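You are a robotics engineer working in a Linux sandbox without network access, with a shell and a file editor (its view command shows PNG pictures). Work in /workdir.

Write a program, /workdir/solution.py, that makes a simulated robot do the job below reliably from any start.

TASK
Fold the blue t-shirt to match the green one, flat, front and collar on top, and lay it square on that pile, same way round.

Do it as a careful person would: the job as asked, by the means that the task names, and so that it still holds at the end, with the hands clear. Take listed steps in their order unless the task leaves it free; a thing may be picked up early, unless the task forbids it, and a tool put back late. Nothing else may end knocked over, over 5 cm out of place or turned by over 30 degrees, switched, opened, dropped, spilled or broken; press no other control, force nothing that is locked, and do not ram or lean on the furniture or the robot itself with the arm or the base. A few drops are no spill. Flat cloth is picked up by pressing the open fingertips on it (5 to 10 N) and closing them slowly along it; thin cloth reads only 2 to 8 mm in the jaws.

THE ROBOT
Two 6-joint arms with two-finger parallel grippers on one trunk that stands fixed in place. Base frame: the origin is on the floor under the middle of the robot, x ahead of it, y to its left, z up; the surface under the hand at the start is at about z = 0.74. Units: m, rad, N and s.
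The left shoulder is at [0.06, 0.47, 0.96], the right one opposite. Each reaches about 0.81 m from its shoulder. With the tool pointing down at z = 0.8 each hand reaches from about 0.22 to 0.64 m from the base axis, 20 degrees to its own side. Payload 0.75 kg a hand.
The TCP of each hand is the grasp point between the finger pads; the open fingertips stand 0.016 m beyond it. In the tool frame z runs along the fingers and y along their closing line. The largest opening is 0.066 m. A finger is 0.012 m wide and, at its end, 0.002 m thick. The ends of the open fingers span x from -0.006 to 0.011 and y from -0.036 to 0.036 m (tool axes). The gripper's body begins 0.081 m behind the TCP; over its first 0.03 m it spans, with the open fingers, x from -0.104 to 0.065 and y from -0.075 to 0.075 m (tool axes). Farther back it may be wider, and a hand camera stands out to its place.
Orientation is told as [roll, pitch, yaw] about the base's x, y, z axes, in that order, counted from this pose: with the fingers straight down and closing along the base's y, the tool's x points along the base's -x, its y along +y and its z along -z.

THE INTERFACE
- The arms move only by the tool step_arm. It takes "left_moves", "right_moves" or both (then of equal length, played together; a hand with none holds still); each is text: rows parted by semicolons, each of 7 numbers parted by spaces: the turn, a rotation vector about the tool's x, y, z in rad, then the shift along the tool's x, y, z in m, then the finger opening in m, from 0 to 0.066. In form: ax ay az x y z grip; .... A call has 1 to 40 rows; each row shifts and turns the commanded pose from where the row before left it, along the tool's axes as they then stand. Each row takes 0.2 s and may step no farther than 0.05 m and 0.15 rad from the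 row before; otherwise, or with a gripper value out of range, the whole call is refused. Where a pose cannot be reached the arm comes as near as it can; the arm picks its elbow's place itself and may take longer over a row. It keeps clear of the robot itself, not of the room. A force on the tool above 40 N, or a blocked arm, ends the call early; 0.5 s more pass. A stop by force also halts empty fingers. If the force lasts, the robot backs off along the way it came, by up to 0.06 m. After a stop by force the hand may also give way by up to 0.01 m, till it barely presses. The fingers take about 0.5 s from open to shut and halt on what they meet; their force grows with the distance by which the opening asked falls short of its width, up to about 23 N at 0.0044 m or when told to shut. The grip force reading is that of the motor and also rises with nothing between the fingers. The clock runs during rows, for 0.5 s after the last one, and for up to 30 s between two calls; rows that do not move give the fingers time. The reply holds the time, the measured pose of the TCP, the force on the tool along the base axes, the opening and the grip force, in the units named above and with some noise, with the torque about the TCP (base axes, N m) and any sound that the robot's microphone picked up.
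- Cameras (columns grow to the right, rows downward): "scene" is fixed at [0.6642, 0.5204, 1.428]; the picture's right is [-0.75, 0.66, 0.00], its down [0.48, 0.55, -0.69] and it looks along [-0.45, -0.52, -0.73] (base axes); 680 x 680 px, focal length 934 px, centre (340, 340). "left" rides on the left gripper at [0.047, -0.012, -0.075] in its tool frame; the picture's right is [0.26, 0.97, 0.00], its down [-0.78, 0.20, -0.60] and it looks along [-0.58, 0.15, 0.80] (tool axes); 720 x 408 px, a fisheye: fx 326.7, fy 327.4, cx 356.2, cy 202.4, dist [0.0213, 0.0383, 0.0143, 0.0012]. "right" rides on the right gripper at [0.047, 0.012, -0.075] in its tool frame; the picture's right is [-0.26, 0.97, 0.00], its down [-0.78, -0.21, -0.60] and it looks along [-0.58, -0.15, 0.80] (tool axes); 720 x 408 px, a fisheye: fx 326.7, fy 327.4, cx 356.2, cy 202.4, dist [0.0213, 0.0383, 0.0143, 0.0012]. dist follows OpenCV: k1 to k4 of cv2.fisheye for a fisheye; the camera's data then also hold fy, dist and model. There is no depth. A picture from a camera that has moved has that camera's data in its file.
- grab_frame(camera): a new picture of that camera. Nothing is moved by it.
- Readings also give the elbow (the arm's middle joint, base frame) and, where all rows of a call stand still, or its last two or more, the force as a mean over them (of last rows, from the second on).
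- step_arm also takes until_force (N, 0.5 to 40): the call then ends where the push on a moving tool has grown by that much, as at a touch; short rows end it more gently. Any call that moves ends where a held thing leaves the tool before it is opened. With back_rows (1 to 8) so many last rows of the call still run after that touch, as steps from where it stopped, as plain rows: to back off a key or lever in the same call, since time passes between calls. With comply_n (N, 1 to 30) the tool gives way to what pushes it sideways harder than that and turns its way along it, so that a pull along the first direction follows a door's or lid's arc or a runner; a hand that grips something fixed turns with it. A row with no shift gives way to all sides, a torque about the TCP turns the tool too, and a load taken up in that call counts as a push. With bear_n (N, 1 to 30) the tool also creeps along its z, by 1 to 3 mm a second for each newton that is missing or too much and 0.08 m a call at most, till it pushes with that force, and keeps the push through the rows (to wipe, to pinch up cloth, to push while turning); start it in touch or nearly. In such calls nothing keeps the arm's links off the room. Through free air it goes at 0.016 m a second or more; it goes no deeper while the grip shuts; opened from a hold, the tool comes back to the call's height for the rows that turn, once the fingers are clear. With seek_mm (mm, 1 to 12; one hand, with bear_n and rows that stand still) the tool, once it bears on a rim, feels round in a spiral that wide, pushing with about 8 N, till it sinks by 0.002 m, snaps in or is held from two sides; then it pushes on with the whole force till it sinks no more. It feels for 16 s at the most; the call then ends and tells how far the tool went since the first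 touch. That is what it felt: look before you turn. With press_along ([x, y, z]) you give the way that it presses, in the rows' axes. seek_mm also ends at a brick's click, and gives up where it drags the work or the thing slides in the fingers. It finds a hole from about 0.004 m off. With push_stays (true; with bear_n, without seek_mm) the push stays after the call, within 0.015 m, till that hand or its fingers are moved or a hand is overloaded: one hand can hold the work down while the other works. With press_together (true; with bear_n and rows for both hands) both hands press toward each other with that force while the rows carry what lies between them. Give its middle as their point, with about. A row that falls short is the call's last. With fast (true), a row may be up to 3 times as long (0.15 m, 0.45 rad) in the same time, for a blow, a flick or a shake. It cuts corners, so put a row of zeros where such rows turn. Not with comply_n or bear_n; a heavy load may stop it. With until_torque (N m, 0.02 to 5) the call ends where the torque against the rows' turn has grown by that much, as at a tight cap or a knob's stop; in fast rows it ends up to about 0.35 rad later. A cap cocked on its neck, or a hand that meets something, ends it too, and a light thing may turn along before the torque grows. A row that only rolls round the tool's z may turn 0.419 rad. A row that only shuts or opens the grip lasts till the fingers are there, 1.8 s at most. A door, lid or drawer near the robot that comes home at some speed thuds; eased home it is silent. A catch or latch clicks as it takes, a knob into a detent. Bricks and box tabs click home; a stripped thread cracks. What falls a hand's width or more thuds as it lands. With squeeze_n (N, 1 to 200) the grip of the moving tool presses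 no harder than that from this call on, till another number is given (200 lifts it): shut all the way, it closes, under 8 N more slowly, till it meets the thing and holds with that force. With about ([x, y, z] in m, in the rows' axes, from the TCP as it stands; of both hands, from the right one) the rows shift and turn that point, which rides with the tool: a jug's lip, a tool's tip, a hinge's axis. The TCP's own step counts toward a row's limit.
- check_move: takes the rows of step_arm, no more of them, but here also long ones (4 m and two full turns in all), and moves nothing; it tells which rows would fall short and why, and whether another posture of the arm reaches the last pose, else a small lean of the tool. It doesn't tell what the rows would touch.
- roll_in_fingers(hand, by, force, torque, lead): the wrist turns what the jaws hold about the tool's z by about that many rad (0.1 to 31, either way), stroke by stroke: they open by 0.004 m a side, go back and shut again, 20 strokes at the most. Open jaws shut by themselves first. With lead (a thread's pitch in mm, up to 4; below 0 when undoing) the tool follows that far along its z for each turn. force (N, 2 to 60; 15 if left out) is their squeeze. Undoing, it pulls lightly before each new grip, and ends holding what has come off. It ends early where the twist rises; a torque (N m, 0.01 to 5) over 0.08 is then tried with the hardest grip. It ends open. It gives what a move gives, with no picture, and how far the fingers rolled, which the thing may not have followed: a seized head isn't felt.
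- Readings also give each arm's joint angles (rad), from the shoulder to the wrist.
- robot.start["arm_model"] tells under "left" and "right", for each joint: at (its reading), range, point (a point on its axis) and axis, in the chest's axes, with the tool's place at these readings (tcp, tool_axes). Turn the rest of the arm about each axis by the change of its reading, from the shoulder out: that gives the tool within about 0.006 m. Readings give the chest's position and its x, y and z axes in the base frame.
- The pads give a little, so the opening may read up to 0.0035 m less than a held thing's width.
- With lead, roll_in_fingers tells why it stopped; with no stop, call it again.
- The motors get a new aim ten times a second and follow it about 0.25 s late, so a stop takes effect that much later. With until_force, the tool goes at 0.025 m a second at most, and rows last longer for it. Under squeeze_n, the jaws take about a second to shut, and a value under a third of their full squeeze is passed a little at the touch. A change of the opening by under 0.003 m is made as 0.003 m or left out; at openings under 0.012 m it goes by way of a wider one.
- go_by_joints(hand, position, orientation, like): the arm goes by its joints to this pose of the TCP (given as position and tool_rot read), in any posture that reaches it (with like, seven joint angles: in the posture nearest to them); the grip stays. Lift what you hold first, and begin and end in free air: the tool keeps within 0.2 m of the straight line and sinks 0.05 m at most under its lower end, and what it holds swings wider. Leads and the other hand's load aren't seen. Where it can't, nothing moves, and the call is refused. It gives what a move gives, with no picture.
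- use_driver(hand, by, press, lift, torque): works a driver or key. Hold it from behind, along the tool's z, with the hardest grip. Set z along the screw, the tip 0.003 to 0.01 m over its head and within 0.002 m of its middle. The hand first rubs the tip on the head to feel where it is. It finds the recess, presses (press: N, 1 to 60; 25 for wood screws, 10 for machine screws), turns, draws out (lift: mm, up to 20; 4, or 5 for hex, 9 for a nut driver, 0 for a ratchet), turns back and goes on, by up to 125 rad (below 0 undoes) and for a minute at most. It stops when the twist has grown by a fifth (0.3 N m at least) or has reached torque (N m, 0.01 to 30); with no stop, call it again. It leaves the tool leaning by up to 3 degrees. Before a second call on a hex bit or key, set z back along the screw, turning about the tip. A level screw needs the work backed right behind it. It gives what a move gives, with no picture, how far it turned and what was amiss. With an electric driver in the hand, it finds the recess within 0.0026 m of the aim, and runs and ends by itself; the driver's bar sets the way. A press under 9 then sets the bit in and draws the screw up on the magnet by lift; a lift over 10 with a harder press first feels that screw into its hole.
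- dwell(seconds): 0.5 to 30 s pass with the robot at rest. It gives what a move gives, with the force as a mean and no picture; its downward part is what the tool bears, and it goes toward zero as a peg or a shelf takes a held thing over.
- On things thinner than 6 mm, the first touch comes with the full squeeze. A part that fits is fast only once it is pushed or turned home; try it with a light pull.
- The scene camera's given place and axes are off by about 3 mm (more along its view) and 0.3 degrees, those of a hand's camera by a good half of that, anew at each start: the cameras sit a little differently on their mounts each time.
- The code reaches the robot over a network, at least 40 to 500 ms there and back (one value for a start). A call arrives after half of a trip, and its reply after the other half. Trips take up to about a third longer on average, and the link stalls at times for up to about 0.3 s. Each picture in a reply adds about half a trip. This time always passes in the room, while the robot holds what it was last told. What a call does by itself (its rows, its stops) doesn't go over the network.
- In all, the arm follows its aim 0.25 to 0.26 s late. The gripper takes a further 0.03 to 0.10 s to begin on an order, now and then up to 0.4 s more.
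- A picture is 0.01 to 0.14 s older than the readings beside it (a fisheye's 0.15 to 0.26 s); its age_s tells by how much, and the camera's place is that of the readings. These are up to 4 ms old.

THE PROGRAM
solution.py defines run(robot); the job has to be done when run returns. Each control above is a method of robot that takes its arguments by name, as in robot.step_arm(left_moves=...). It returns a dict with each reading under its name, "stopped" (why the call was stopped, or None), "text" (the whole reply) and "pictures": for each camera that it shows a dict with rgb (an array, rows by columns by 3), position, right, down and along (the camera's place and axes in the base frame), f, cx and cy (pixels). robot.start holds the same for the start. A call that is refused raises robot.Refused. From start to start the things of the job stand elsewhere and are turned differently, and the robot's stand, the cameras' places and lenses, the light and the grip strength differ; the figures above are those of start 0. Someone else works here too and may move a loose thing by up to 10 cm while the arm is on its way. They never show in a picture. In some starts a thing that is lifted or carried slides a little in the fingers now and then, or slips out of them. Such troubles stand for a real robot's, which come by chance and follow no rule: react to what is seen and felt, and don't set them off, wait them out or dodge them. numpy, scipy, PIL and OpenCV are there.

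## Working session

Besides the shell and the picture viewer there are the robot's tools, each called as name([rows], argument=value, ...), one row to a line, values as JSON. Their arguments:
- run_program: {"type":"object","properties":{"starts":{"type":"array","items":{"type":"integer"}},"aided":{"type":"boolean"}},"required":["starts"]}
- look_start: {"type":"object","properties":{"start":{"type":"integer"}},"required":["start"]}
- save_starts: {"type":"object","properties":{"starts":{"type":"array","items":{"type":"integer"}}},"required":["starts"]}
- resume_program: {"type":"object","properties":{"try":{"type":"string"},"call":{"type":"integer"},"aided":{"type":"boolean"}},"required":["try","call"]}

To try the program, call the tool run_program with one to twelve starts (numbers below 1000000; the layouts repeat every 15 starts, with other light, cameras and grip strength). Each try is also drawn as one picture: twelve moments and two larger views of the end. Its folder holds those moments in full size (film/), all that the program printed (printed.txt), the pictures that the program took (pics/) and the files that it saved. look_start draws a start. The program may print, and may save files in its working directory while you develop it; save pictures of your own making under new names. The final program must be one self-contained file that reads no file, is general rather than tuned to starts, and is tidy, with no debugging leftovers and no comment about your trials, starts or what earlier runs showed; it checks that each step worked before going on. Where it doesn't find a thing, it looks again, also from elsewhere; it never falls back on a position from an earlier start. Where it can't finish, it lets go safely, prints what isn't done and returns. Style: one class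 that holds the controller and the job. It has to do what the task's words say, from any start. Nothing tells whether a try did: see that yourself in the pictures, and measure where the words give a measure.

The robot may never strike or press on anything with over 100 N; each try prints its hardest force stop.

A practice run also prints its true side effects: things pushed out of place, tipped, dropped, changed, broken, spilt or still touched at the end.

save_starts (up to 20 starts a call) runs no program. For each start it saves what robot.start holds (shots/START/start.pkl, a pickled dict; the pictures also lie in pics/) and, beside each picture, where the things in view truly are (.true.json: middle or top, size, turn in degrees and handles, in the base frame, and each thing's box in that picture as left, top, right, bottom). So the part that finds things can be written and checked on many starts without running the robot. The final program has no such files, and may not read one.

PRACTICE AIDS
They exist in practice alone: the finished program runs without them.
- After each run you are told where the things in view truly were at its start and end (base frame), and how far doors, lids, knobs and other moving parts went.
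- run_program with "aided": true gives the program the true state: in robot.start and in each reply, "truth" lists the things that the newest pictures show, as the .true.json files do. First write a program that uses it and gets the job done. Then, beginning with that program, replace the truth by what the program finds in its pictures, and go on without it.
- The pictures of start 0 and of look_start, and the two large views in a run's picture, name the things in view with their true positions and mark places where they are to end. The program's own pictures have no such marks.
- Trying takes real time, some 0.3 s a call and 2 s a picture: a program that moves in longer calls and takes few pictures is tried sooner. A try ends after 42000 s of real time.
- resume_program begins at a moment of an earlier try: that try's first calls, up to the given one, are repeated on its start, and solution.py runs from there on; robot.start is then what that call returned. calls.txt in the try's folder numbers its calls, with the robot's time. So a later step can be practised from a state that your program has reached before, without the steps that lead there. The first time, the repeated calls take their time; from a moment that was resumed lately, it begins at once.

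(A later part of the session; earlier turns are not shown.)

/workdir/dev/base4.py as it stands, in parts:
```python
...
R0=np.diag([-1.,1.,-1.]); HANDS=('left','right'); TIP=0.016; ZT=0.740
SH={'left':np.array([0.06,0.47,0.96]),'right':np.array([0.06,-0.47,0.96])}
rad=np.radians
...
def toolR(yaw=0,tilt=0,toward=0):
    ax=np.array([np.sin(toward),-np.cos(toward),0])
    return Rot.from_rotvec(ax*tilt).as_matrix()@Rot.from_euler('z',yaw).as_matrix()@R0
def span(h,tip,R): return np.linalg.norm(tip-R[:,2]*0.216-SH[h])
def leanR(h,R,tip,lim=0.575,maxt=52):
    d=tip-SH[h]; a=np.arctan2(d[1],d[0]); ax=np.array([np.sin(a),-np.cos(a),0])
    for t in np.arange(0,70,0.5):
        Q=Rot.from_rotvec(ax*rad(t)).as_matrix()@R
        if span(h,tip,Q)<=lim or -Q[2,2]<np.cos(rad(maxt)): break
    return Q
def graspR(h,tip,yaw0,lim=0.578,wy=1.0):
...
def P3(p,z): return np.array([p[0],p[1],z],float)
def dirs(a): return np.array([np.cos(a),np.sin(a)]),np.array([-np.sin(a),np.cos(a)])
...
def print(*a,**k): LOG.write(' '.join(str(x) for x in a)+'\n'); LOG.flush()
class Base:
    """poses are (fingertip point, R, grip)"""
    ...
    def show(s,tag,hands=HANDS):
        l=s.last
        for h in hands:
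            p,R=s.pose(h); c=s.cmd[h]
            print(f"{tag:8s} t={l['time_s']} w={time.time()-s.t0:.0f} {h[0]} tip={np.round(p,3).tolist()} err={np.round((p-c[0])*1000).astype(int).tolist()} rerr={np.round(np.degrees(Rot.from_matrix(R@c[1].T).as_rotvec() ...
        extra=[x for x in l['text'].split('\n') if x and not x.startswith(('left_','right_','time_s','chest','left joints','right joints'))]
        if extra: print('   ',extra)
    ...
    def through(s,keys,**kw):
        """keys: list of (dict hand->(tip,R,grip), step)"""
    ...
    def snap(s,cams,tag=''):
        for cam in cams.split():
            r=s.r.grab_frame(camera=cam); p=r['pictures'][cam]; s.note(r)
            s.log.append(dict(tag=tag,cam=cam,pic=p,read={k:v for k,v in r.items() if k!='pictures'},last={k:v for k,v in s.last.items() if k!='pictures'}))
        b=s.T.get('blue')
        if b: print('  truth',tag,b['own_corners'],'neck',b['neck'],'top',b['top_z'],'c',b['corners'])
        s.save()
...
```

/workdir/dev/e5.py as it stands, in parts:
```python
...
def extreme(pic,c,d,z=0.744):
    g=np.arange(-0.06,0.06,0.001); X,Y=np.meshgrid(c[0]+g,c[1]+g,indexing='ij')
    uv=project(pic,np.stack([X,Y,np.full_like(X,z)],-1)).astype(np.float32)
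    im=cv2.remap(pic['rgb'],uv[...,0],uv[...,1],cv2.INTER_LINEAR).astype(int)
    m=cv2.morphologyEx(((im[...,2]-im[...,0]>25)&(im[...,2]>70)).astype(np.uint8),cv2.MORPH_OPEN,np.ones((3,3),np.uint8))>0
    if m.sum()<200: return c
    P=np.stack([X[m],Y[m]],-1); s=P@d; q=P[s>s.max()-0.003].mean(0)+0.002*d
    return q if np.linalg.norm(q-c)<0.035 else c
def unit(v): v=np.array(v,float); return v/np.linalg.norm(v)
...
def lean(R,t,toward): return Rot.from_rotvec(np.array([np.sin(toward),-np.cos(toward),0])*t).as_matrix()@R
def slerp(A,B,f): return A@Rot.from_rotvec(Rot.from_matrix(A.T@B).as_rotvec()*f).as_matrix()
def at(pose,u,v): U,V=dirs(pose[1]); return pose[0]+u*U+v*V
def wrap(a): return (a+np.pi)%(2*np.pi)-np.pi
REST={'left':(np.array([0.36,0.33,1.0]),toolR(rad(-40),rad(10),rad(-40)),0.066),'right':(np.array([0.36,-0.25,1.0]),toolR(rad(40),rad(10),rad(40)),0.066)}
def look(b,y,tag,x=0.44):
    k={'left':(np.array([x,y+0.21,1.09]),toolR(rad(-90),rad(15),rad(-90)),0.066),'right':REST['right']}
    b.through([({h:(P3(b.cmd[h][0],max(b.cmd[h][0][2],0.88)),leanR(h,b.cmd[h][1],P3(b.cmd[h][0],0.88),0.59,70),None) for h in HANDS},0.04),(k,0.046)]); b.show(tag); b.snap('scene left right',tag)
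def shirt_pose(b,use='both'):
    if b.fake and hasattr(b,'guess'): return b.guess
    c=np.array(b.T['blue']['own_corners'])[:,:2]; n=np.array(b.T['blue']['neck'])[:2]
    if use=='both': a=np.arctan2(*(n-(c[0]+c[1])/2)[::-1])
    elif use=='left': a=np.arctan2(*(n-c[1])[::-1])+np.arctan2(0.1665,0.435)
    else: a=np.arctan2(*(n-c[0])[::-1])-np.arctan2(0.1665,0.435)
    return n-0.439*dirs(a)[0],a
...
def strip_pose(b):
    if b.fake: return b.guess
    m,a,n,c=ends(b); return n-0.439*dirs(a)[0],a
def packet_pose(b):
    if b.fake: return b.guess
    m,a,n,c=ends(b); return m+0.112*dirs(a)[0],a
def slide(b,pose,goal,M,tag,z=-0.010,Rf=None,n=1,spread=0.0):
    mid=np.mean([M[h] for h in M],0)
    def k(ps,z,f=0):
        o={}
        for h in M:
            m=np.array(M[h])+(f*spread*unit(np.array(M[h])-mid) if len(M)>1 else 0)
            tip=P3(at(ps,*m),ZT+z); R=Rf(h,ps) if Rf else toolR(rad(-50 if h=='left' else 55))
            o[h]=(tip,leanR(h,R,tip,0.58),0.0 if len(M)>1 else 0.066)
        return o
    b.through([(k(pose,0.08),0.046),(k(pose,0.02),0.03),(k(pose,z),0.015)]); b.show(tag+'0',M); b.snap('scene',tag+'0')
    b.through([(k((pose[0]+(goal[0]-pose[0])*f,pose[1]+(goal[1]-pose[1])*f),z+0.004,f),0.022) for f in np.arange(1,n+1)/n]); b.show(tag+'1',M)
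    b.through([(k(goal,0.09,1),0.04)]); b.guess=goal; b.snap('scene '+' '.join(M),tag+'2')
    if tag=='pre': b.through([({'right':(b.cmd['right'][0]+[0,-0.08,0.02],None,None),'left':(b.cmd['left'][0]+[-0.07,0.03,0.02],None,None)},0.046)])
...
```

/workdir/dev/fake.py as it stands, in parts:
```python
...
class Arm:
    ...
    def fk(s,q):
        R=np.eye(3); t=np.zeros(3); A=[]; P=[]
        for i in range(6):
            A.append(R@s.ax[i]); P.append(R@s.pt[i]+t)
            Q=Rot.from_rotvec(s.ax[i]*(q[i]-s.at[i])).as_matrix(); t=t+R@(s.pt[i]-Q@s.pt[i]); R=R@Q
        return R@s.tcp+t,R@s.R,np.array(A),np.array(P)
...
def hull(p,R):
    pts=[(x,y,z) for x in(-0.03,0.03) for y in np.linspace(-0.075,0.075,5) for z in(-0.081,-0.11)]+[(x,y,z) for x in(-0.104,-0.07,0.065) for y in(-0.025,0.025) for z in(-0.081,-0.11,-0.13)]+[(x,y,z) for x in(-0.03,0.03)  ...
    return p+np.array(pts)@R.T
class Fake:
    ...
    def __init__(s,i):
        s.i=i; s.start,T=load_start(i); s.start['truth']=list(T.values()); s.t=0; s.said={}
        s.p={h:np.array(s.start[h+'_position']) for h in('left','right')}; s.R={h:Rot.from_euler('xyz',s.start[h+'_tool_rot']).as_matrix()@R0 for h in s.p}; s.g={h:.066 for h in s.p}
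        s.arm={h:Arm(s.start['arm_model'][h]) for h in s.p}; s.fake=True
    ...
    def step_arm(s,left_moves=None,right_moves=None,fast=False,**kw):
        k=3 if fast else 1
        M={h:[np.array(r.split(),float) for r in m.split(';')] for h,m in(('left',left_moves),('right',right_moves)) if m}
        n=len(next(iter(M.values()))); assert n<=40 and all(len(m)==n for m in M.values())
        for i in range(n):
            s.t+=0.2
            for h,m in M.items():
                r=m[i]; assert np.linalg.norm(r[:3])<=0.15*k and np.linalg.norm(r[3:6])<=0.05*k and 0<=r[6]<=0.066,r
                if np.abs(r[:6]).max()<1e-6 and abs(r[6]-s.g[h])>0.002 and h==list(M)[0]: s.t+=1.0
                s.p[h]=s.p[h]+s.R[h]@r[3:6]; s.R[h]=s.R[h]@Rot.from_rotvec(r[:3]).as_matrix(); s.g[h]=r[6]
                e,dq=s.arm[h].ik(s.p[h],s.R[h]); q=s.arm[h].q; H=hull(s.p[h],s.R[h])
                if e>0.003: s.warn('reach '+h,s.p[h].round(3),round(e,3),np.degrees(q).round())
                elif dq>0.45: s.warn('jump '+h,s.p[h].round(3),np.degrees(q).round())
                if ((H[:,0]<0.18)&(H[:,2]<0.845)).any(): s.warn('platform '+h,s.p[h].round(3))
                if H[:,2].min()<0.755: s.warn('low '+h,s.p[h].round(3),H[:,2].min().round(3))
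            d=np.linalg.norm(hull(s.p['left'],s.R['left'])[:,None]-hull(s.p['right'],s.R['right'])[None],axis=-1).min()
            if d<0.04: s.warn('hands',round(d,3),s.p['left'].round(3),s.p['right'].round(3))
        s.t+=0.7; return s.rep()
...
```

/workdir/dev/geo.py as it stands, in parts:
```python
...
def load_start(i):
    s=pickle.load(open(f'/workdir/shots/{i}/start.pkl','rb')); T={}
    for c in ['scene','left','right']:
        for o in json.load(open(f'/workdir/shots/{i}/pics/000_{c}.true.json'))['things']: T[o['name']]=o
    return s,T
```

```bash
cd /workdir/dev && python3 - <<'E'
s=open('e5.py').read()
head=s[:s.index("def look(")]
keep=s[s.index("def shirt_pose"):s.index("def slide")]
body='''
HULL=np.array([(x,y,-0.097) for x in(-0.012,0.012) for y in(-0.075,0.075)]+[(x,y,z) for x in(-0.104,0.065) for y in(-0.012,0.012) for z in(-0.097,-0.127)])
def clear(tip,R):
    H=tip+HULL@R.T; return bool(((H[:,0]>0.182)|(H[:,2]>0.85)).all())
def reachR(h,tip,yaw0,lim=0.584,wy=1.0,dmax=40):
    best=None
    for dy in range(-dmax,dmax+1,5):
        for t in sorted(range(-32,45,2),key=abs):
            y=yaw0+rad(dy); R=toolR(y,rad(t),y)
            if span(h,tip,R)<=lim and clear(tip,R):
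                c=wy*dy*dy+t*t
                if best is None or c<best[0]: best=(c,y,rad(t))
                break
    return best and best[1:]
def look(b,y,tag,x=0.44):
    k={'left':(np.array([x,y+0.21,1.09]),toolR(rad(-90),rad(15),rad(-90)),0.066),'right':REST['right']}
    b.through([({h:(P3(b.cmd[h][0],max(b.cmd[h][0][2],0.88)),leanR(h,b.cmd[h][1],P3(b.cmd[h][0],0.88),0.59,70),None) for h in HANDS},0.04),(k,0.046)]); b.show(tag); b.snap('scene left right',tag)
def slide(b,pose,goal,M,tag,z=-0.010,Rf=None,n=1,spread=0.0):
    mid=np.mean([M[h] for h in M],0)
    def k(ps,z,f=0):
        o={}
        for h in M:
            m=np.array(M[h])+f*spread*unit(np.array(M[h])-mid)
            tip=P3(at(ps,*m),ZT+z); R=Rf(h,ps) if Rf else toolR(rad(-50 if h=='left' else 55))
            o[h]=(tip,leanR(h,R,tip,0.58),0.0)
        return o
    b.through([(k(pose,0.09),0.046),(k(pose,0.025),0.035),(k(pose,z),0.015)]); b.show(tag+'0',M); b.snap('scene',tag+'0')
    b.through([(k((pose[0]+(goal[0]-pose[0])*f,pose[1]+(goal[1]-pose[1])*f),z+0.004,f),0.022) for f in np.arange(1,n+1)/n]); b.show(tag+'1',M)
    b.through([(k(goal,0.09,1),0.04)]); b.guess=goal; b.snap('scene '+' '.join(M),tag+'2')
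def sleeve_grasp(h,side,pose,w,lim=0.585):
    c=at(pose,0.340,side*0.259); out=unit(at(pose,0.27,side*0.96)-pose[0])
    g=reachR(h,P3(c-0.015*out,ZT),pose[1]-side*rad(15),lim=lim,wy=0.4)
    if not g: return None
    yaw,t=g; inner=c-0.032*out; xy=inner+side*dirs(yaw)[1]*(w/2+0.001)
    return (xy,toolR(yaw,t,yaw),w),(c,out),(0.340-0.27*0.032,0.259-0.96*0.032)
def hem_grasp(h,side,pose,D,lim=0.585):
    w=D+0.007; c=at(pose,0,side*0.1665); out=unit(at(pose,-1,side)-pose[0])
    g=reachR(h,P3(c-0.016*out,ZT-0.011),pose[1]+rad(45*side),lim=lim,wy=2,dmax=35)
    if not g: return None
    yaw,t=g; f,l=dirs(yaw); inner=c-D*unit(out+side*l)+0.003*f
    xy=inner+side*l*(w/2+0.001)+f*np.interp(t,rad([-15,0,15]),[-0.005,0.003,0.010]); U,V=dirs(pose[1])
    return (xy,toolR(yaw,t,yaw),w),(c,out),((inner-pose[0])@U,side*(inner-pose[0])@V)
def pile_pose(b):
    if b.fake and hasattr(b,'pile'): return b.pile
    g=b.T['green']; return np.array(g['centre'][:2]),rad(g['yaw']+90)
def rel(pose,u,v): return at(pose,u,v)-pose[0]
def bring_shirt(b,pose):
    def ok(p,m): return all(sleeve_grasp('right',-1,(p+d,pose[1]),0.04,0.578) and hem_grasp('left',-1,(p+d,pose[1]),0.042,0.575) for d in ([-m,0],[m,0]))
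    if ok(pose[0],0.004): return pose
    for d in sorted((np.array([x,y]) for x in np.arange(-0.12,0.121,0.02) for y in np.arange(-0.12,0.121,0.04)),key=lambda d:np.hypot(d[0],1.5*d[1])):
        if ok(pose[0]+d,0.022): break
    print('bring',d); u=0.34 if d[0]>0.005 else 0.06
    slide(b,pose,(pose[0]+d,pose[1]),{'left':(u,0.125),'right':(u,-0.13)},'pre',spread=0.005)
    look(b,pose[0][1]+d[1]+0.1,'prelook'); return shirt_pose(b)
def pinch(b,G,C,tag,depth=0.011,z=0.744):
    """G: hand->(xy,R,opening); C: hand->(expected corner, outward direction)"""
    b.through([({h:(P3(g[0],ZT+0.11),g[1],0.066) for h,g in G.items()},0.046)]); off={h:np.zeros(2) for h in G}; first={}; todo=list(G)
    for k in range(3):
        t=tag+'x'*k
        b.through([({h:(P3(G[h][0]+off[h],ZT+0.045),G[h][1],0.066) for h in todo},0.03)]); b.snap(' '.join(todo),t+'hover')
        for i,h in enumerate(todo):
            if h in C and not b.fake: off[h]=extreme(b.log[i-len(todo)]['pic'],C[h][0]+off[h],C[h][1],z)-C[h][0]
            print(t,'offset',h,np.round(off[h]*1000)); first.setdefault(h,off[h])
        xy={h:G[h][0]+off[h]-0.004*unit(G[h][0]-SH[h][:2])-(0.005*k*C[h][1] if h in C else 0) for h in todo}; Q={h:G[h][1] for h in todo}
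        for h in todo:
            for _ in range(20):
                if not clear(P3(xy[h],ZT-depth-0.003*k),Q[h]): Q[h]=lean(Q[h],rad(-1),0)
        b.through([({h:(P3(xy[h],ZT+0.035),Q[h],G[h][2]) for h in todo},2),({h:(P3(xy[h],ZT+0.01),None,None) for h in todo},0.015),({h:(P3(xy[h],ZT-depth-0.003*k),None,None) for h in todo},0.012)])
        b.show(t+'press',todo); b.snap(' '.join(todo),t+'press')
        for _ in range(2):
            b.through([({h:(None,None,0.0) for h in todo},1)])
            if not b.last['stopped']: break
        b.show(t+'shut',todo); b.snap('scene '+' '.join(todo),t+'shut')
        todo=[h for h in todo if b.last[h+'_opening']<0.0006]
        if not todo: break
        b.through([({h:(P3(xy[h],ZT+0.05),None,None) for h in todo},0.03)])
    return first
def two_hand_fold(b,side,pose,goal,tag,V):
    A=V['A']; own,other=('left','right') if side>0 else ('right','left')
    G={}; C={}; I={}
    G[own],C[own],I[own]=sleeve_grasp(own,side,pose,0.04) or sleeve_grasp(own,side,pose,0.04,0.62)
    G[other],C[other],I[other]=hem_grasp(other,side,pose,V['hD']) or hem_grasp(other,side,pose,V['hD'],0.65)
    print(tag,'grasps',{h:(np.round(G[h][0],3).tolist(),np.round(Rot.from_matrix(G[h][1]@R0).as_euler('xyz',degrees=True)).tolist()) for h in G})
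    off=pinch(b,G,C,tag)
    yw={h:np.arctan2(-G[h][1][1,0],-G[h][1][0,0])+goal[1]-pose[1] for h in HANDS}
    R1={own:toolR(yw[own]),other:toolR(yw[other])}
    R2={own:toolR(goal[1]),other:lean(toolR(goal[1]),rad(V['ln']),goal[1]+side*rad(90))}
    def key(f,g):
        k={}
        for h in HANDS:
            u,v,z=f(h); tip=P3(at(goal,u,v)+0.7*off[h],ZT+z); k[h]=(tip,leanR(h,slerp(R1[h],R2[h],g),tip,0.582),None)
        return k
    d={h:I[h][1]-A for h in HANDS}
    hz={own:0.07 if side<0 else 0.035,other:0.022}; sh={own:0.02 if side<0 else 0.007,other:0.006}; sg={own:0.017,other:0.017 if side<0 else 0.006}
    end=key(lambda h:(I[h][0],side*(A+d[h]-sh[h]),hz[h]+sg[h]),0)
    b.through([({h:(P3(b.cmd[h][0]+(end[h][0]-b.cmd[h][0])*f,ZT+hz[h]*min(1,0.5+f)+sg[h]),slerp(b.cmd[h][1],end[h][1],f*f),None) for h in HANDS},0.025) for f in (0.12,0.3,0.5,0.75,1)])
    b.show(tag+'drag'); b.snap('scene left right',tag+'drag'); ks=[]; b.guess=goal
    for f,z,sag in ((0.45,0.68,0.02),(0,0.82,0.02),(-0.45,0.70,0.01),(-0.8,0.42,0),(-0.97,0.2,0)):
        ks.append((key(lambda h:(I[h][0]+V['du']*(h==own)*(1-f)/2,side*(A+d[h]*f),max(hz[h]*(f>0),d[h]*z,0.028)+sag),(1-f)/2),0.03))
    b.through(ks[:3]); b.snap('scene '+own,tag+'top'); b.through(ks[3:]); b.show(tag+'down'); b.snap('scene left right',tag+'down'); inw=-side*dirs(goal[1])[1]
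    b.through([({h:(None,None,0.03) for h in HANDS},1),({h:(b.cmd[h][0]+P3(inw*(0.035 if h==other else V['cb']),0.025),None,None) for h in HANDS},0.02)])
    look(b,0.0,tag+'look')
SG={'left':1,'right':-1}
def true_corner(b,c):
    cs=np.array(b.T['blue']['corners'])[:,:2]; q=cs[np.argmin(np.linalg.norm(cs-c,axis=1))]
    return q if np.linalg.norm(q-c)<0.03 and not b.fake else c
def collar_fold(b,pose,V):
    w=0.044; G={}; C={}
    for h,S in SG.items():
        c=at(pose,0.427,S*0.088); out=unit(rel(pose,0.45,S*0.89)); xy=c+rel(pose,V['cu'],-S*0.014)
        yaw,t=graspR(h,P3(xy,ZT),pose[1]-S*rad(35),lim=0.584,wy=2); G[h]=(xy,toolR(yaw,t,yaw),w); C[h]=(c,out); print('collar',h,xy,np.degrees([yaw-pose[1],t]))
    off=pinch(b,G,C,'C',depth=0.007,z=0.747)
    pose=strip_pose(b); a=pose[1]; u0=0.405; u1=V['u1']; H=V['h']; p0={h:b.cmd[h][0][:2] for h in HANDS}
    R2={h:lean(toolR(a-S*rad(90),rad(33),a-S*rad(90)),rad(5),a) for h,S in SG.items()}; ks=[]
    for f,z,sag in ((0.04,0.35*H,0.02),(0.12,0.7*H,0.02),(0.28,H,0.02),(0.5,H,0.017),(0.72,H,0.017),(0.88,0.5*(H+0.035),0.005),(1,0.038,0)):
        k={}
        for h,S in SG.items():
            tip=P3(p0[h]+rel(pose,(u1-u0)*f-0.004,-S*0.004*(1-f)),ZT+z+sag); k[h]=(tip,leanR(h,slerp(G[h][1],R2[h],min(1,f*1.6)),tip,0.586),None)
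        ks.append((k,0.03))
    b.through(ks); b.show('Cdown'); b.snap('scene left right','Cdown')
    b.through([({h:(None,None,0.03) for h in HANDS},1),({h:(b.cmd[h][0]+P3(rel(pose,-0.004,S*0.03),0.05),None,None) for h,S in SG.items()},0.02)])
    b.guess=(at(pose,0.11,0),a+np.pi); look(b,0.0,'Clook')
def facing(S,a,pitch=0,t=33):
    y=a-S*rad(90); return lean(toolR(y,rad(t),y),rad(pitch),a)
def hem_fold(b,pose,V):
    w=0.046; G={}; C={}; a=pose[1]
    for h,S in SG.items():
        c=true_corner(b,at(pose,0,S*0.090)); G[h]=(c+rel(pose,0.012,-S*0.022),facing(S,a),w); C[h]=(c,unit(rel(pose,-1,S)))
    off=pinch(b,G,C,'H',depth=0.003,z=0.748); p0={h:b.cmd[h][0][:2] for h in HANDS}
    def K(du,z,pitch=0): return {h:(P3(p0[h]+rel(pose,du,S*0.003),ZT+z),leanR(h,facing(S,a,pitch),P3(p0[h]+rel(pose,du,0),ZT+z),0.586),None) for h,S in SG.items()}
    b.through([(K(0,0.04),0.025),(K(-0.015,0.10),0.025),(K(-0.045,0.175),0.025)]); b.show('Hpull'); b.snap('scene left right','Hpull')
    n=np.array(b.T['blue']['neck'][:2]) if not b.fake else at(pose,0.32,0)
    e=(n-(p0['left']+p0['right'])/2-0.7*0)@dirs(a)[0]-V['he']; d=0.18; print('hem end',e)
    b.through([(K(e-d*(1+f),d*z+sag,V['hp']*(1-f)/2),0.035) for f,z,sag in ((0.4,0.82,0.02),(0,0.82,0.02),(-0.45,0.66,0.01),(-0.8,0.42,0),(-1,0.22,0))]); b.show('Hdown'); b.snap('scene left right','Hdown')
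    b.through([({h:(None,None,0.03) for h in HANDS},1),({h:(b.cmd[h][0]+P3(rel(pose,0.02,S*0.02),0.04),None,None) for h,S in SG.items()},0.02)])
    b.guess=(n-rel(pose,0.105,0),a); look(b,0.0,'Hlook')
def turn(b,goal,V):
    pose=packet_pose(b); pose=(pose[0],goal[1]+(pose[1]-goal[1])%(2*np.pi))
    mid=(np.array([0.41,0.4*goal[0][1]+0.6*pose[0][1]]),(pose[1]+goal[1])/2)
    for i,(p,q) in enumerate(((pose,mid),(mid,goal))):
        if i: p=packet_pose(b); p=(p[0],mid[1]+wrap(p[1]-mid[1]))
        ph=rad(85)-(p[1]+q[1])/2; M={'left':0.064*dirs(ph)[0],'right':-0.064*dirs(ph)[0]}
        def Rf(h,ps):
            y=ps[1]+ph; return toolR(y-rad(90),rad(21),y+(-np.pi if h=='left' else 0))
        slide(b,p,q,M,'W%d'%i,z=V['pz'],Rf=Rf,n=4)
PU,PV=0.1145,0.0945
def work_spot(pile):
    best=None
    for k in range(4):
        for psi in range(-28,29,4):
            for s in np.arange(0,0.45,0.005):
                w=(pile[0]+s*dirs(pile[1]+rad(90*k+psi))[0],pile[1])
                if np.linalg.norm(at(w,0.13,0.07)-SH['left'][:2])<0.722 and min(at(w,-PU,v)[0] for v in(-PV,PV))>0.245:
                    c=w[0][1]+0.0004*abs(psi)+0.2*s
                    if best is None or c<best[0]: best=(c,w)
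                    break
    return best[1]
def push(b,pile,to,tag,tilt=20):
    h='right'; d=unit(to-pile[0]); k=int(np.round(wrap(np.arctan2(d[1],d[0])-pile[1])/(np.pi/2))); a=pile[1]+k*np.pi/2; n,l=dirs(a)
    depth,half=(PU,PV) if k%2==0 else (PV,PU); e=np.clip(-depth*(d@l)/(d@n),-half+0.055,half-0.055)
    c=pile[0]-(depth+0.008)*n+e*l; yaw=wrap(a); t=tilt
    if abs(wrap(yaw-rad(20)))>rad(125): yaw=wrap(yaw+np.pi)
    def K(xy,z):
        tip=P3(xy,ZT+z); return {h:(tip,leanR(h,toolR(yaw,rad(t),a),tip,0.582),0.066)}
    s0=c-0.035*n; m=to-pile[0]; print(tag,'side',k,'psi',np.degrees(np.arctan2(d@l,d@n)).round(),'move',m.round(3))
    b.through([(K(s0,0.14),0.046),(K(s0,0.04),0.04),(K(s0,0.004),0.02)]); b.snap('scene right',tag+'0')
    b.through([(K(c,0.008),0.012),(K(c+m,0.008),0.02)]); b.show(tag+'1',[h]); b.snap('scene right',tag+'1')
    b.through([(K(c+m-0.025*n,0.012),0.02),(K(c+m-0.04*n,0.14),0.04)]); b.pile=(to,pile[1])
def pile_look(b,c,tag):
    b.through([({'right':(np.array([c[0],c[1]+0.13,1.08]),leanR('right',toolR(rad(-90),rad(3),rad(-90)),np.array([c[0],c[1]+0.13,1.08]),0.58),0.066)},0.046)]); b.snap('scene right',tag)
    print(tag,{k:(b.T[k]['centre'],b.T[k]['yaw']+90) for k in ('green','red') if k in b.T})
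def transfer(b,V):
    pose=packet_pose(b); pile=pile_pose(b); flip=V['T']=='F'; D=V['D']; w=D+0.016; G={}; C={}; s=-1 if flip else 1; a=wrap(pose[1]+flip*np.pi); top=0.782
    def K(ps,u,z,pitch=0,v=0.066,o=None,g=None,f=0):
        k={}
        for h,S in SG.items():
            tip=P3(at(ps,u,S*v)+(o[h] if o else 0),z); k[h]=(tip,leanR(h,facing(S,ps[1],pitch),tip,0.586),g)
        return k
    b.through([(K(pile,-PU+D,0.93,v=0.075,g=0.066),0.046),(K(pile,-PU+D,top+0.045,V['pe'],v=0.075),0.035)]); b.show('Tcal'); b.snap('scene left right','Tcal'); b.through([(K(pile,-PU+D,0.90,v=0.075),0.04)])
    for h,S in SG.items():
        c=true_corner(b,at(pose,-0.112,s*S*0.090)); G[h]=(c+rel(pose,D-w/2,-s*S*V['vi']),facing(S,a),w); C[h]=(c,unit(rel(pose,-1,s*S)))
    off=pinch(b,G,C,'T',depth=V['Tz'],z=0.752); p0={h:b.cmd[h][0][:2] for h in HANDS}; m=(p0['left']+p0['right'])/2; v=np.linalg.norm(p0['left']-p0['right'])/2+0.003
    l=0.229-D+0.01; zh=top+l+0.035; ps=(m,a); U=pile[1]
    b.through([(K(ps,s*u*(0.3 if flip else 1),ZT+z,V['p0']*f,v),0.03) for u,z,f in ((0.005,0.05,0.2),(0.035,0.13,0.5),(0.09,0.20,0.8),(0.13,zh-ZT,1))]); b.show('Tup'); b.snap('scene left right','Tup')
    u0=V['u0']; u1=-PU+D-0.004
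    b.through([(K(pile,u0,zh,V['p0'],v),0.025)]); b.show('Tover'); b.snap('scene left right','Tover'); ks=[]
    for f in (0.04,0.2,0.4,0.6,0.78,0.92,1):
        z=l*((1-f)*(1-V['taut'])+V['taut']*np.sqrt(1-f*f)*(1-0.3*f*f))
        ks.append((K(pile,u0+(u1-u0)*f,top+0.022+z-0.035*(1-f),V['p0']+(V['pe']-V['p0'])*f,v),0.022))
    b.through(ks[:3]); b.snap('scene left right','Tmid'); b.through(ks[3:]); b.show('Tdown'); b.snap('scene left right','Tdown')
    b.through([({h:(None,None,V['op']) for h in HANDS},1),(K(pile,u1-V['cm'],top+0.05,V['pe'],v+0.015),0.015),(K(pile,u1-V['cm'],0.92,0,v+0.04),0.04)]); b.snap('scene left right','Topen')
    b.through([({'left':(np.array([0.40,0.22,1.05]),toolR(rad(-90),rad(28),rad(-90)),0.066),'right':REST['right']},0.046)]); b.snap('scene left','Tlook')
BASE=dict(A=0.094,du=0.004,ln=35,hD=0.042,cb=0.005,h=0.08,u1=0.018,cu=-0.008,he=0.055,hp=0,pz=-0.002,T='F',D=0.035,vi=0.028,Tz=0.002,p0=30,pe=20,u0=0.125,taut=0.6,op=0.035,cm=0.03)
N=dict(T='N',p0=10,pe=5,op=0.05,cm=0.005)
VARS={0.2262:dict(), 0.3554:dict(D=0.027,cb=0.025), 0.1375:dict(p0=0,pe=0,hp=-20), 0.1555:dict(D=0.045,p0=40,pe=30,cb=0.025), 0.2256:dict(D=0.03,p0=40,pe=35,taut=0.3,hp=-20), 0.3841:dict(p0=20,pe=0,taut=0.9,cb=0.025),
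      0.3821:dict(N), 0.1806:dict(N,D=0.027,cb=0.025), 0.245:dict(N,D=0.045), 0.2651:dict(N,p0=25,pe=20,taut=0.3,cb=0.025), 0.2509:dict(N,taut=0.9,u0=0.11), 0.4006:dict(N,p0=0,pe=0,vi=0.036,cb=0.025)}
def run(robot):
    b=Base(robot); b.fake=type(robot).__name__=='Fake'; b.show('start'); V={**BASE,**VARS[robot.start['left_position'][1]]}; print(V,b.fake)
    b.log+=[dict(tag='start',cam=c,pic=p,read={'truth':robot.start['truth']},last={}) for c,p in robot.start['pictures'].items()]
    b.through([({'left':(np.array([0.44,0.42,1.10]),toolR(rad(-90),rad(12),rad(-90)),0.066),'right':(np.array([0.45,-0.21,1.08]),toolR(rad(-90),rad(3),rad(-90)),0.066)},0.046)]); b.snap('scene left right','first')
    look(b,0.0,'second'); home=pile_pose(b)
    pose=bring_shirt(b,shirt_pose(b))
    two_hand_fold(b,-1,pose,(np.array([0.272,min(-0.005,pose[0][1]-0.02)]),rad(-6)),'R',V)
    pose=shirt_pose(b,'left'); two_hand_fold(b,1,pose,(np.array([0.272,max(0.025,pose[0][1]+0.025)]),rad(0)),'L',V)
    if V['T']=='F': hem_fold(b,strip_pose(b),V)
    else:
        slide(b,strip_pose(b),(np.array([0.218,0.0]),0.0),{'left':(0.245,0),'right':(0.06,0)},'mv',z=-0.006,Rf=lambda h,ps:toolR(rad(-20),rad(30),rad(-95)) if h=='left' else toolR(rad(90),rad(25),rad(90)))
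        b.through([({'left':(np.array([0.52,0.13,0.86]),None,None),'right':(np.array([0.36,-0.13,0.86]),None,None)},0.046)])
        collar_fold(b,strip_pose(b),V)
    home=pile_pose(b); W=work_spot(home); flip=V['T']=='F'; x=0.37 if flip else 0.44; xp=x+(0.10 if flip else -0.10)
    e0,e1=at(W,-PU,PV),at(W,PU,PV); edge=np.interp(xp,[e0[0],e1[0]],[e0[1],e1[1]])
    y=max(0.08,edge+0.125+0.066,max(e0[1],e1[1])+0.125); print('work',W,'packet',x,y)
    turn(b,(np.array([x,y]),-np.pi if flip else 0.0),V)
    b.through([({'left':(np.array([0.42,y+0.21,1.09]),toolR(rad(-90),rad(15),rad(-90)),0.066),'right':(b.cmd['right'][0]+[0,-0.12,0.1],None,None)},0.046)])
    pile_look(b,home[0],'P0'); b.snap('scene left','Wlook')
    push(b,pile_pose(b),W[0],'in'); pile_look(b,W[0],'P1')
    transfer(b,V); pile_look(b,W[0],'P2')
    push(b,pile_pose(b),home[0],'out'); pile_look(b,home[0],'P3'); print('home',home,b.T)
'''
open('e6.py','w').write(head+keep+body)
f=open('fake.py').read()
f=f.replace("pts=[(x,y,z) for x in(-0.03,0.03) for y in np.linspace(-0.075,0.075,5) for z in(-0.081,-0.11)]+[(x,y,z) for x in(-0.104,-0.07,0.065) for y in(-0.025,0.025)","pts=[(x,y,z) for x in(-0.012,0.012) for y in np.linspace(-0.075,0.075,5) for z in(-0.081,-0.11)]+[(x,y,z) for x in(-0.104,-0.07,0.065) for y in(-0.012,0.012)").replace("H[:,0]<0.18)","H[:,0]<0.178)")
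f=f.replace("s.start['truth']=list(T.values())","T={**load_start((i+15)%30)[1],**T}; s.start['truth']=list(T.values())")
open('fake.py','w').write(f)
E
cat base4.py e6.py > ../solution.py; for k in 12 3 5 7 1 10 0 6 8 9 14 13; do python3 fake.py $k 2>&1 | tail -12; grep -E "^(bring|work|in side|out side|R grasps|L grasps)" log.txt | cut -c1-150; done
```

```text
!! 12 t=91.0 hands 0.037 [0.437 0.129 0.845] [0.382 0.032 0.845]
!! 12 t=127.8 jump right [ 0.333 -0.2    0.84 ] [  38.    8.  138.  100.   14. -153.]
!! 12 t=129.5 jump right [ 0.334 -0.2    0.864] [  35.    5.  134.   61.   21. -112.]
!! 12 t=135.5 reach right [0.469 0.089 0.763] 0.005 [ 48.  70.  36.  32.  46. -60.]
!! 12 t=138.1 reach right [0.469 0.089 0.75 ] 0.018 [ 48.  70.  37.  33.  44. -62.]
!! 12 t=155.9 jump right [ 0.3   -0.215  0.874] [  37.   -2.  141.   60.   20. -109.]
12 time 176
R grasps {'right': ([0.626, -0.125], [-0.0, -22.0, 20.0]), 'left': ([0.298, -0.067], [0.0, 0.0, -40.0])}
L grasps {'left': ([0.633, 0.207], [0.0, -14.0, -21.0]), 'right': ([0.31, 0.156], [-0.0, -26.0, 39.0])}
work (array([ 0.4197502 , -0.11975928]), np.float64(-0.03490658503988659)) packet 0.37 0.16404356032789275
in side 1 psi 28.0 move [-0.094  0.193]
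out side -1 psi 28.0 move [ 0.094 -0.193]
!! 3 t=91.8 hands 0.036 [0.431 0.157 0.845] [0.387 0.058 0.844]
!! 3 t=95.4 jump left [0.37  0.176 0.754] [ 41.  29. 119.  27.  14.  48.]
!! 3 t=126.8 jump right [ 0.319 -0.09   0.874] [ 58.  13. 120. -24.  14.   8.]
!! 3 t=128.7 jump right [ 0.319 -0.09   0.864] [ 58.  14. 120. -27.  12.  11.]
!! 3 t=133.1 reach right [0.473 0.156 0.809] 0.024 [ 51.  70.  36.  60.  26. -89.]
!! 3 t=134.7 reach right [0.473 0.156 0.79 ] 0.046 [ 51.  70.  37.  67.  25. -97.]
!! 3 t=135.5 low right [0.471 0.153 0.77 ] 0.75
!! 3 t=138.3 reach right [0.471 0.153 0.744] 0.101 [  51.   70.   41.   95.   23. -127.]
!! 3 t=138.3 low right [0.471 0.153 0.744] 0.717
!! 3 t=139.9 reach right [0.47  0.152 0.772] 0.049 [ 51.  70.  39.  63.  22. -94.]
!! 3 t=156.7 jump right [ 0.281 -0.092  0.874] [ 64.  10. 124. -37.  15.  25.]
3 time 183
R grasps {'right': ([0.518, -0.071], [-0.0, -8.0, 11.0]), 'left': ([0.199, 0.045], [0.0, 30.0, -39.0])}
L grasps {'left': ([0.633, 0.207], [0.0, -14.0, -21.0]), 'right': ([0.31, 0.156], [-0.0, -26.0, 39.0])}
work (array([ 0.43400374, -0.04620518]), np.float64(-0.3839724354387525)) packet 0.37 0.2321729163167914
in side 1 psi 28.0 move [-0.023  0.219]
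out side -1 psi 28.0 move [ 0.023 -0.219]
    b.through([({'left':(np.array([0.44,0.42,1.10]),toolR(rad(-90),rad(12),rad(-90)),0.066),'right':(np.array([0.45,-0.21,1.08]),toolR(rad(-90),rad(3),rad(-90)),0.066)},0.046)]); b.snap('scene left right','first')
    ~~~~~~~~~^^^^^^^^^^^^^^^^^^^^^^^^^^^^^^^^^^^^^^^^^^^^^^^^^^^^^^^^^^^^^^^^^^^^^^^^^^^^^^^^^^^^^^^^^^^^^^^^^^^^^^^^^^^^^^^^^^^^^^^^^^^^^^^^^^^^^^^^^^^^^^^^^^^^^^^^^^^^^^^^^^^^
  File "/workdir/solution.py", line 86, in through
    return s.play(out,**kw)
           ~~~~~~^^^^^^^^^^
  File "/workdir/solution.py", line 56, in play
    s.last=s.r.step_arm(**a,**kw)
           ~~~~~~~~~~~~^^^^^^^^^^
  File "/workdir/dev/fake.py", line 46, in step_arm
    r=m[i]; assert np.linalg.norm(r[:3])<=0.15*k and np.linalg.norm(r[3:6])<=0.05*k and 0<=r[6]<=0.066,r
                   ^^^^^^^^^^^^^^^^^^^^^^^^^^^^^^^^^^^^^^^^^^^^^^^^^^^^^^^^^^^^^^^^^^^^^^^^^^^^^^^^^^^
AssertionError: [ 0.01479 -0.0161   0.14209 -0.00371  0.02602 -0.01274  0.06609]
!! 7 t=101.8 hands 0.036 [0.437 0.122 0.845] [0.382 0.025 0.845]
!! 7 t=139.2 jump right [ 0.291 -0.188  0.865] [ 52.  -0. 143.  53.  -4. -87.]
!! 7 t=147.2 reach right [0.465 0.073 0.751] 0.003 [ 47.  70.  37.  29.  50. -58.]
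!! 7 t=149.6 reach right [0.465 0.073 0.751] 0.003 [ 47.  70.  37.  29.  50. -58.]
!! 7 t=163.8 jump left [ 0.319 -0.03   0.816] [  62.   34.  102.   57.    2. -105.]
!! 7 t=166.6 platform right [ 0.276 -0.183  0.825]
!! 7 t=167.0 jump left [ 0.293 -0.009  0.844] [ 64.  26. 109.  20.   1. -67.]
!! 7 t=167.4 jump right [ 0.255 -0.201  0.889] [  53.  -10.  146. -166.   -9.  137.]
!! 7 t=170.3 reach right [ 0.341 -0.246  1.002] 0.006 [  37.   -7.  111. -175.  -63.  169.]
!! 7 t=171.9 reach right [ 0.359 -0.236  1.021] 0.034 [  37.   -2.  101. -175.  -71.  175.]
!! 7 t=174.7 jump right [ 0.376 -0.013  1.09 ] [ 55.  25.  53.  -0.  78. 137.]
7 time 188
bring [0.04 0.04]
R grasps {'right': ([0.55, -0.154], [0.0, 0.0, 10.0]), 'left': ([0.234, -0.036], [0.0, 10.0, -45.0])}
L grasps {'left': ([0.633, 0.207], [0.0, -14.0, -21.0]), 'right': ([0.31, 0.156], [-0.0, -26.0, 39.0])}
work (array([ 0.38155242, -0.12200887]), np.float64(-0.20943951023931956)) packet 0.37 0.14680219839832792
in side 1 psi 28.0 move [-0.085  0.298]
out side -1 psi 28.0 move [ 0.085 -0.298]
!! 1 t=150.4 reach right [0.433 0.29  1.03 ] 0.173 [  68.   53.   24.  158.   -9. -158.]
!! 1 t=155.4 reach right [ 0.604 -0.039  1.019] 0.224 [  50.   70.    2.  134. -104. -175.]
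!! 1 t=158.4 reach right [ 0.514 -0.003  0.926] 0.213 [  60.   70.    2.  118. -105. -175.]
!! 1 t=162.9 reach right [0.409 0.04  0.815] 0.278 [  72.   70.    2.  108. -105. -175.]
!! 1 t=166.1 reach right [ 0.371 -0.027  0.946] 0.134 [  54.   70.    2.  175. -105. -175.]
!! 1 t=168.7 reach right [ 0.368 -0.226  1.021] 0.245 [  37.   70.    2.  174. -105. -175.]
!! 1 t=174.3 reach right [0.518 0.192 1.074] 0.172 [ 55.  67.   3. 175. -35. -49.]
!! 1 t=178.7 low right [0.522 0.208 0.784] 0.741
!! 1 t=180.5 reach right [0.519 0.2   0.749] 0.335 [  61.   70.    2.  159.  -98. -175.]
!! 1 t=180.5 low right [0.519 0.2   0.749] 0.706
!! 1 t=187.3 reach right [ 0.568 -0.23   0.766] 0.221 [  29.   70.    2.  168. -105. -175.]
1 time 194
R grasps {'right': ([0.675, -0.113], [-0.0, -38.0, 27.0]), 'left': ([0.347, -0.093], [-0.0, -12.0, -33.0])}
L grasps {'left': ([0.633, 0.207], [0.0, -14.0, -21.0]), 'right': ([0.31, 0.156], [-0.0, -26.0, 39.0])}
work (array([0.52653012, 0.07361702]), np.float64(-0.3839724354387525)) packet 0.37 0.3893782080831417
in side 1 psi 28.0 move [-0.045  0.433]
out side -1 psi 28.0 move [ 0.045 -0.433]
!! 10 t=149.8 reach right [0.468 0.042 0.777] 0.146 [ 45.  60.  46. 175. -51. 121.]
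!! 10 t=153.5 reach right [0.432 0.017 1.034] 0.063 [ 50.  28.  63. 175. -53. 131.]
!! 10 t=157.3 reach right [ 0.491 -0.244  1.018] 0.168 [ 17.   8.  89. 175. -59.  89.]
!! 10 t=160.4 reach right [ 0.399 -0.246  0.96 ] 0.179 [ 19.   0. 109. 175. -55.  89.]
!! 10 t=165.2 reach right [ 0.29  -0.248  0.817] 0.233 [ 23.   8. 130. 175. -40.  72.]
!! 10 t=168.1 reach right [ 0.273 -0.284  0.944] 0.172 [ 21. -19. 131. 175. -58. 102.]
!! 10 t=170.9 reach right [ 0.359 -0.239  1.021] 0.05 [ 37.  -2. 101. 175. -72. 175.]
!! 10 t=175.3 reach right [ 0.36  -0.04   1.056] 0.545 [  54.   70.    2.  175. -105.  175.]
!! 10 t=178.5 reach right [ 0.32  -0.039  0.76 ] 0.569 [  73.   53.   23.  115. -105.  175.]
!! 10 t=179.7 jump right [ 0.359 -0.132  0.763] [ 54.  46.  79. 167. -71. -32.]
!! 10 t=184.0 reach right [ 0.419 -0.128  1.096] 0.013 [  45.   26.   46.  175. -101.  -46.]
10 time 185
bring [2.00000000e-02 2.77555756e-17]
R grasps {'right': ([0.499, -0.097], [0.0, 0.0, -1.0]), 'left': ([0.213, 0.085], [-0.0, 28.0, -46.0])}
L grasps {'left': ([0.633, 0.207], [0.0, -14.0, -21.0]), 'right': ([0.31, 0.156], [-0.0, -26.0, 39.0])}
work (array([ 0.37251904, -0.16953803]), np.float64(0.017453292519943295)) packet 0.37 0.11767790223549393
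in side 1 psi 28.0 move [-0.048  0.087]
out side -1 psi 28.0 move [ 0.048 -0.087]
!! 0 t=120.3 reach right [ 0.489 -0.263  0.765] 0.304 [ 18.  39.  93.  27.  47. 175.]
!! 0 t=128.6 reach right [ 0.406 -0.072  1.061] 0.01 [ 48.  22.  60.   2.  80. 175.]
!! 0 t=134.2 reach right [ 0.355 -0.242  0.877] 0.266 [ 21.   9. 124.  46.  46. 175.]
!! 0 t=139.2 reach right [0.337 0.054 0.793] 0.375 [ 56.  42.  88.  53.  23. 175.]
!! 0 t=142.4 reach right [0.336 0.052 0.751] 0.347 [ 57.  48.  85.  47.  20. 175.]
!! 0 t=144.1 reach right [0.338 0.05  0.777] 0.48 [ 58.  47.  75.  20.  38. 175.]
!! 0 t=147.9 reach right [0.47  0.026 1.033] 0.637 [ 48.  14.  96.  -9.   7. 158.]
!! 0 t=148.5 jump right [ 0.493 -0.038  1.034] [  38.   32.   56. -155.  -63.  116.]
!! 0 t=163.7 reach right [ 0.358 -0.252  1.016] 0.02 [  36.   -4.  104. -175.  -70.  175.]
!! 0 t=165.1 reach right [ 0.362 -0.238  1.021] 0.032 [  37.   -2.  101. -175.  -71.  175.]
!! 0 t=168.1 jump right [ 0.42  -0.025  1.094] [ 52.  29.  46.  -2.  80. 142.]
0 time 180
R grasps {'right': ([0.585, -0.089], [0.0, -20.0, 11.0]), 'left': ([0.28, 0.049], [0.0, 0.0, -54.0])}
L grasps {'left': ([0.633, 0.207], [0.0, -14.0, -21.0]), 'right': ([0.31, 0.156], [-0.0, -26.0, 39.0])}
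work (array([ 0.42443506, -0.14951023]), np.float64(0.12217304763960307)) packet 0.44 0.12633212209447833
in side 1 psi 28.0 move [-0.075  0.106]
out side -1 psi 28.0 move [ 0.075 -0.106]
    b.through([({'left':(np.array([0.44,0.42,1.10]),toolR(rad(-90),rad(12),rad(-90)),0.066),'right':(np.array([0.45,-0.21,1.08]),toolR(rad(-90),rad(3),rad(-90)),0.066)},0.046)]); b.snap('scene left right','first')
    ~~~~~~~~~^^^^^^^^^^^^^^^^^^^^^^^^^^^^^^^^^^^^^^^^^^^^^^^^^^^^^^^^^^^^^^^^^^^^^^^^^^^^^^^^^^^^^^^^^^^^^^^^^^^^^^^^^^^^^^^^^^^^^^^^^^^^^^^^^^^^^^^^^^^^^^^^^^^^^^^^^^^^^^^^^^^^
  File "/workdir/solution.py", line 86, in through
    return s.play(out,**kw)
           ~~~~~~^^^^^^^^^^
  File "/workdir/solution.py", line 56, in play
    s.last=s.r.step_arm(**a,**kw)
           ~~~~~~~~~~~~^^^^^^^^^^
  File "/workdir/dev/fake.py", line 46, in step_arm
    r=m[i]; assert np.linalg.norm(r[:3])<=0.15*k and np.linalg.norm(r[3:6])<=0.05*k and 0<=r[6]<=0.066,r
                   ^^^^^^^^^^^^^^^^^^^^^^^^^^^^^^^^^^^^^^^^^^^^^^^^^^^^^^^^^^^^^^^^^^^^^^^^^^^^^^^^^^^
AssertionError: [ 0.01516 -0.01588  0.14214 -0.01204  0.02205 -0.00333  0.06609]
!! 8 t=97.6 hands 0.04 [0.446 0.092 0.845] [ 0.374 -0.003  0.845]
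!! 8 t=113.1 reach right [ 0.41  -0.316  1.014] 0.021 [ 19.  11.  86.   8.  92. 175.]
!! 8 t=118.1 reach right [ 0.418 -0.466  0.76 ] 0.208 [-10.  29. 117.  29.  43. 175.]
!! 8 t=121.7 reach right [ 0.389 -0.292  0.765] 0.278 [ 18.  26. 121.  37.  33. 175.]
8 time 181
R grasps {'right': ([0.64, -0.044], [-0.0, -38.0, 34.0]), 'left': ([0.308, 0.018], [0.0, 0.0, -41.0])}
L grasps {'left': ([0.633, 0.207], [0.0, -14.0, -21.0]), 'right': ([0.31, 0.156], [-0.0, -26.0, 39.0])}
work (array([ 0.37134805, -0.17250672]), np.float64(0.03490658503988659)) packet 0.44 0.111956183131268
in side 1 psi 8.0 move [-0.029  0.162]
out side -1 psi 8.0 move [ 0.029 -0.162]
    b.through([({'left':(np.array([0.44,0.42,1.10]),toolR(rad(-90),rad(12),rad(-90)),0.066),'right':(np.array([0.45,-0.21,1.08]),toolR(rad(-90),rad(3),rad(-90)),0.066)},0.046)]); b.snap('scene left right','first')
    ~~~~~~~~~^^^^^^^^^^^^^^^^^^^^^^^^^^^^^^^^^^^^^^^^^^^^^^^^^^^^^^^^^^^^^^^^^^^^^^^^^^^^^^^^^^^^^^^^^^^^^^^^^^^^^^^^^^^^^^^^^^^^^^^^^^^^^^^^^^^^^^^^^^^^^^^^^^^^^^^^^^^^^^^^^^^^
  File "/workdir/solution.py", line 86, in through
    return s.play(out,**kw)
           ~~~~~~^^^^^^^^^^
  File "/workdir/solution.py", line 56, in play
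    s.last=s.r.step_arm(**a,**kw)
           ~~~~~~~~~~~~^^^^^^^^^^
  File "/workdir/dev/fake.py", line 46, in step_arm
    r=m[i]; assert np.linalg.norm(r[:3])<=0.15*k and np.linalg.norm(r[3:6])<=0.05*k and 0<=r[6]<=0.066,r
                   ^^^^^^^^^^^^^^^^^^^^^^^^^^^^^^^^^^^^^^^^^^^^^^^^^^^^^^^^^^^^^^^^^^^^^^^^^^^^^^^^^^^
AssertionError: [ 0.01495 -0.01595  0.14226 -0.01031  0.01436 -0.00424  0.06609]
    b.through([({'left':(np.array([0.44,0.42,1.10]),toolR(rad(-90),rad(12),rad(-90)),0.066),'right':(np.array([0.45,-0.21,1.08]),toolR(rad(-90),rad(3),rad(-90)),0.066)},0.046)]); b.snap('scene left right','first')
    ~~~~~~~~~^^^^^^^^^^^^^^^^^^^^^^^^^^^^^^^^^^^^^^^^^^^^^^^^^^^^^^^^^^^^^^^^^^^^^^^^^^^^^^^^^^^^^^^^^^^^^^^^^^^^^^^^^^^^^^^^^^^^^^^^^^^^^^^^^^^^^^^^^^^^^^^^^^^^^^^^^^^^^^^^^^^^
  File "/workdir/solution.py", line 86, in through
    return s.play(out,**kw)
           ~~~~~~^^^^^^^^^^
  File "/workdir/solution.py", line 56, in play
    s.last=s.r.step_arm(**a,**kw)
           ~~~~~~~~~~~~^^^^^^^^^^
  File "/workdir/dev/fake.py", line 46, in step_arm
    r=m[i]; assert np.linalg.norm(r[:3])<=0.15*k and np.linalg.norm(r[3:6])<=0.05*k and 0<=r[6]<=0.066,r
                   ^^^^^^^^^^^^^^^^^^^^^^^^^^^^^^^^^^^^^^^^^^^^^^^^^^^^^^^^^^^^^^^^^^^^^^^^^^^^^^^^^^^
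AssertionError: [ 0.01481 -0.01609  0.14227 -0.0021   0.01569 -0.0102   0.06609]
!! 13 t=136.7 hands 0.039 [0.338 0.159 0.863] [0.337 0.033 0.863]
!! 13 t=139.4 reach right [0.337 0.031 0.793] 0.485 [ 54.  45.  75.  32.  46. 175.]
!! 13 t=142.6 reach right [0.336 0.03  0.751] 0.37 [ 56.  46.  87.  35.  23. 175.]
!! 13 t=144.3 reach right [0.338 0.028 0.777] 0.37 [ 53.  42.  92.  57.  25. 175.]
!! 13 t=148.1 reach right [4.680e-01 1.000e-03 1.033e+00] 0.482 [ 24.  70.   2.  91. 101. 175.]
!! 13 t=151.8 reach right [ 0.505 -0.242  1.018] 0.347 [ 15.  23.  72.  33.  81. 175.]
!! 13 t=154.8 reach right [ 0.411 -0.252  0.943] 0.308 [ 17.  10. 107.  37.  62. 175.]
!! 13 t=159.4 reach right [ 0.3   -0.264  0.817] 0.207 [ 21.  11. 138.  60.  37. 175.]
!! 13 t=162.3 reach right [ 0.306 -0.298  0.944] 0.326 [ 16. -12. 132.  36.  57. 175.]
!! 13 t=163.3 jump right [ 0.342 -0.265  0.995] [  32.   -9.  114. -171.  -62.  155.]
!! 13 t=165.1 reach right [ 0.359 -0.24   1.021] 0.037 [  37.   -3.  101. -175.  -71.  175.]
13 time 179
R grasps {'right': ([0.539, -0.047], [0.0, -16.0, 18.0]), 'left': ([0.224, 0.086], [0.0, 14.0, -42.0])}
L grasps {'left': ([0.633, 0.207], [0.0, -14.0, -21.0]), 'right': ([0.31, 0.156], [-0.0, -26.0, 39.0])}
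work (array([ 0.37585586, -0.18622782]), np.float64(0.10471975511965978)) packet 0.44 0.09602410937243246
in side 1 psi 8.0 move [-0.018  0.073]
out side -1 psi 8.0 move [ 0.018 -0.073]
```

```bash
cd /workdir/dev && python3 - <<'E'
from fake import *
for i in (0,7):
  s,T=load_start(i); m=s['arm_model']['left']
  print({k:np.round(v,3).tolist() for k,v in m.items()} if i==0 else '')
  a=Arm(m)
  for q in ([0,0,0,0,0,0],[0,1.2217,0.6,0,0,0]):
    x,R,A,P=a.fk(np.array(q,float)); print(x.round(3),R.round(2).tolist(),P.round(3).tolist(),A.round(2).tolist())
  print(s['chest position'])
E
```

```text
Traceback (most recent call last):
  File "<stdin>", line 4, in <module>
numpy._core._exceptions._UFuncOutputCastingError: Cannot cast ufunc 'multiply' output from dtype('float64') to dtype('bool') with casting rule 'same_kind'
```

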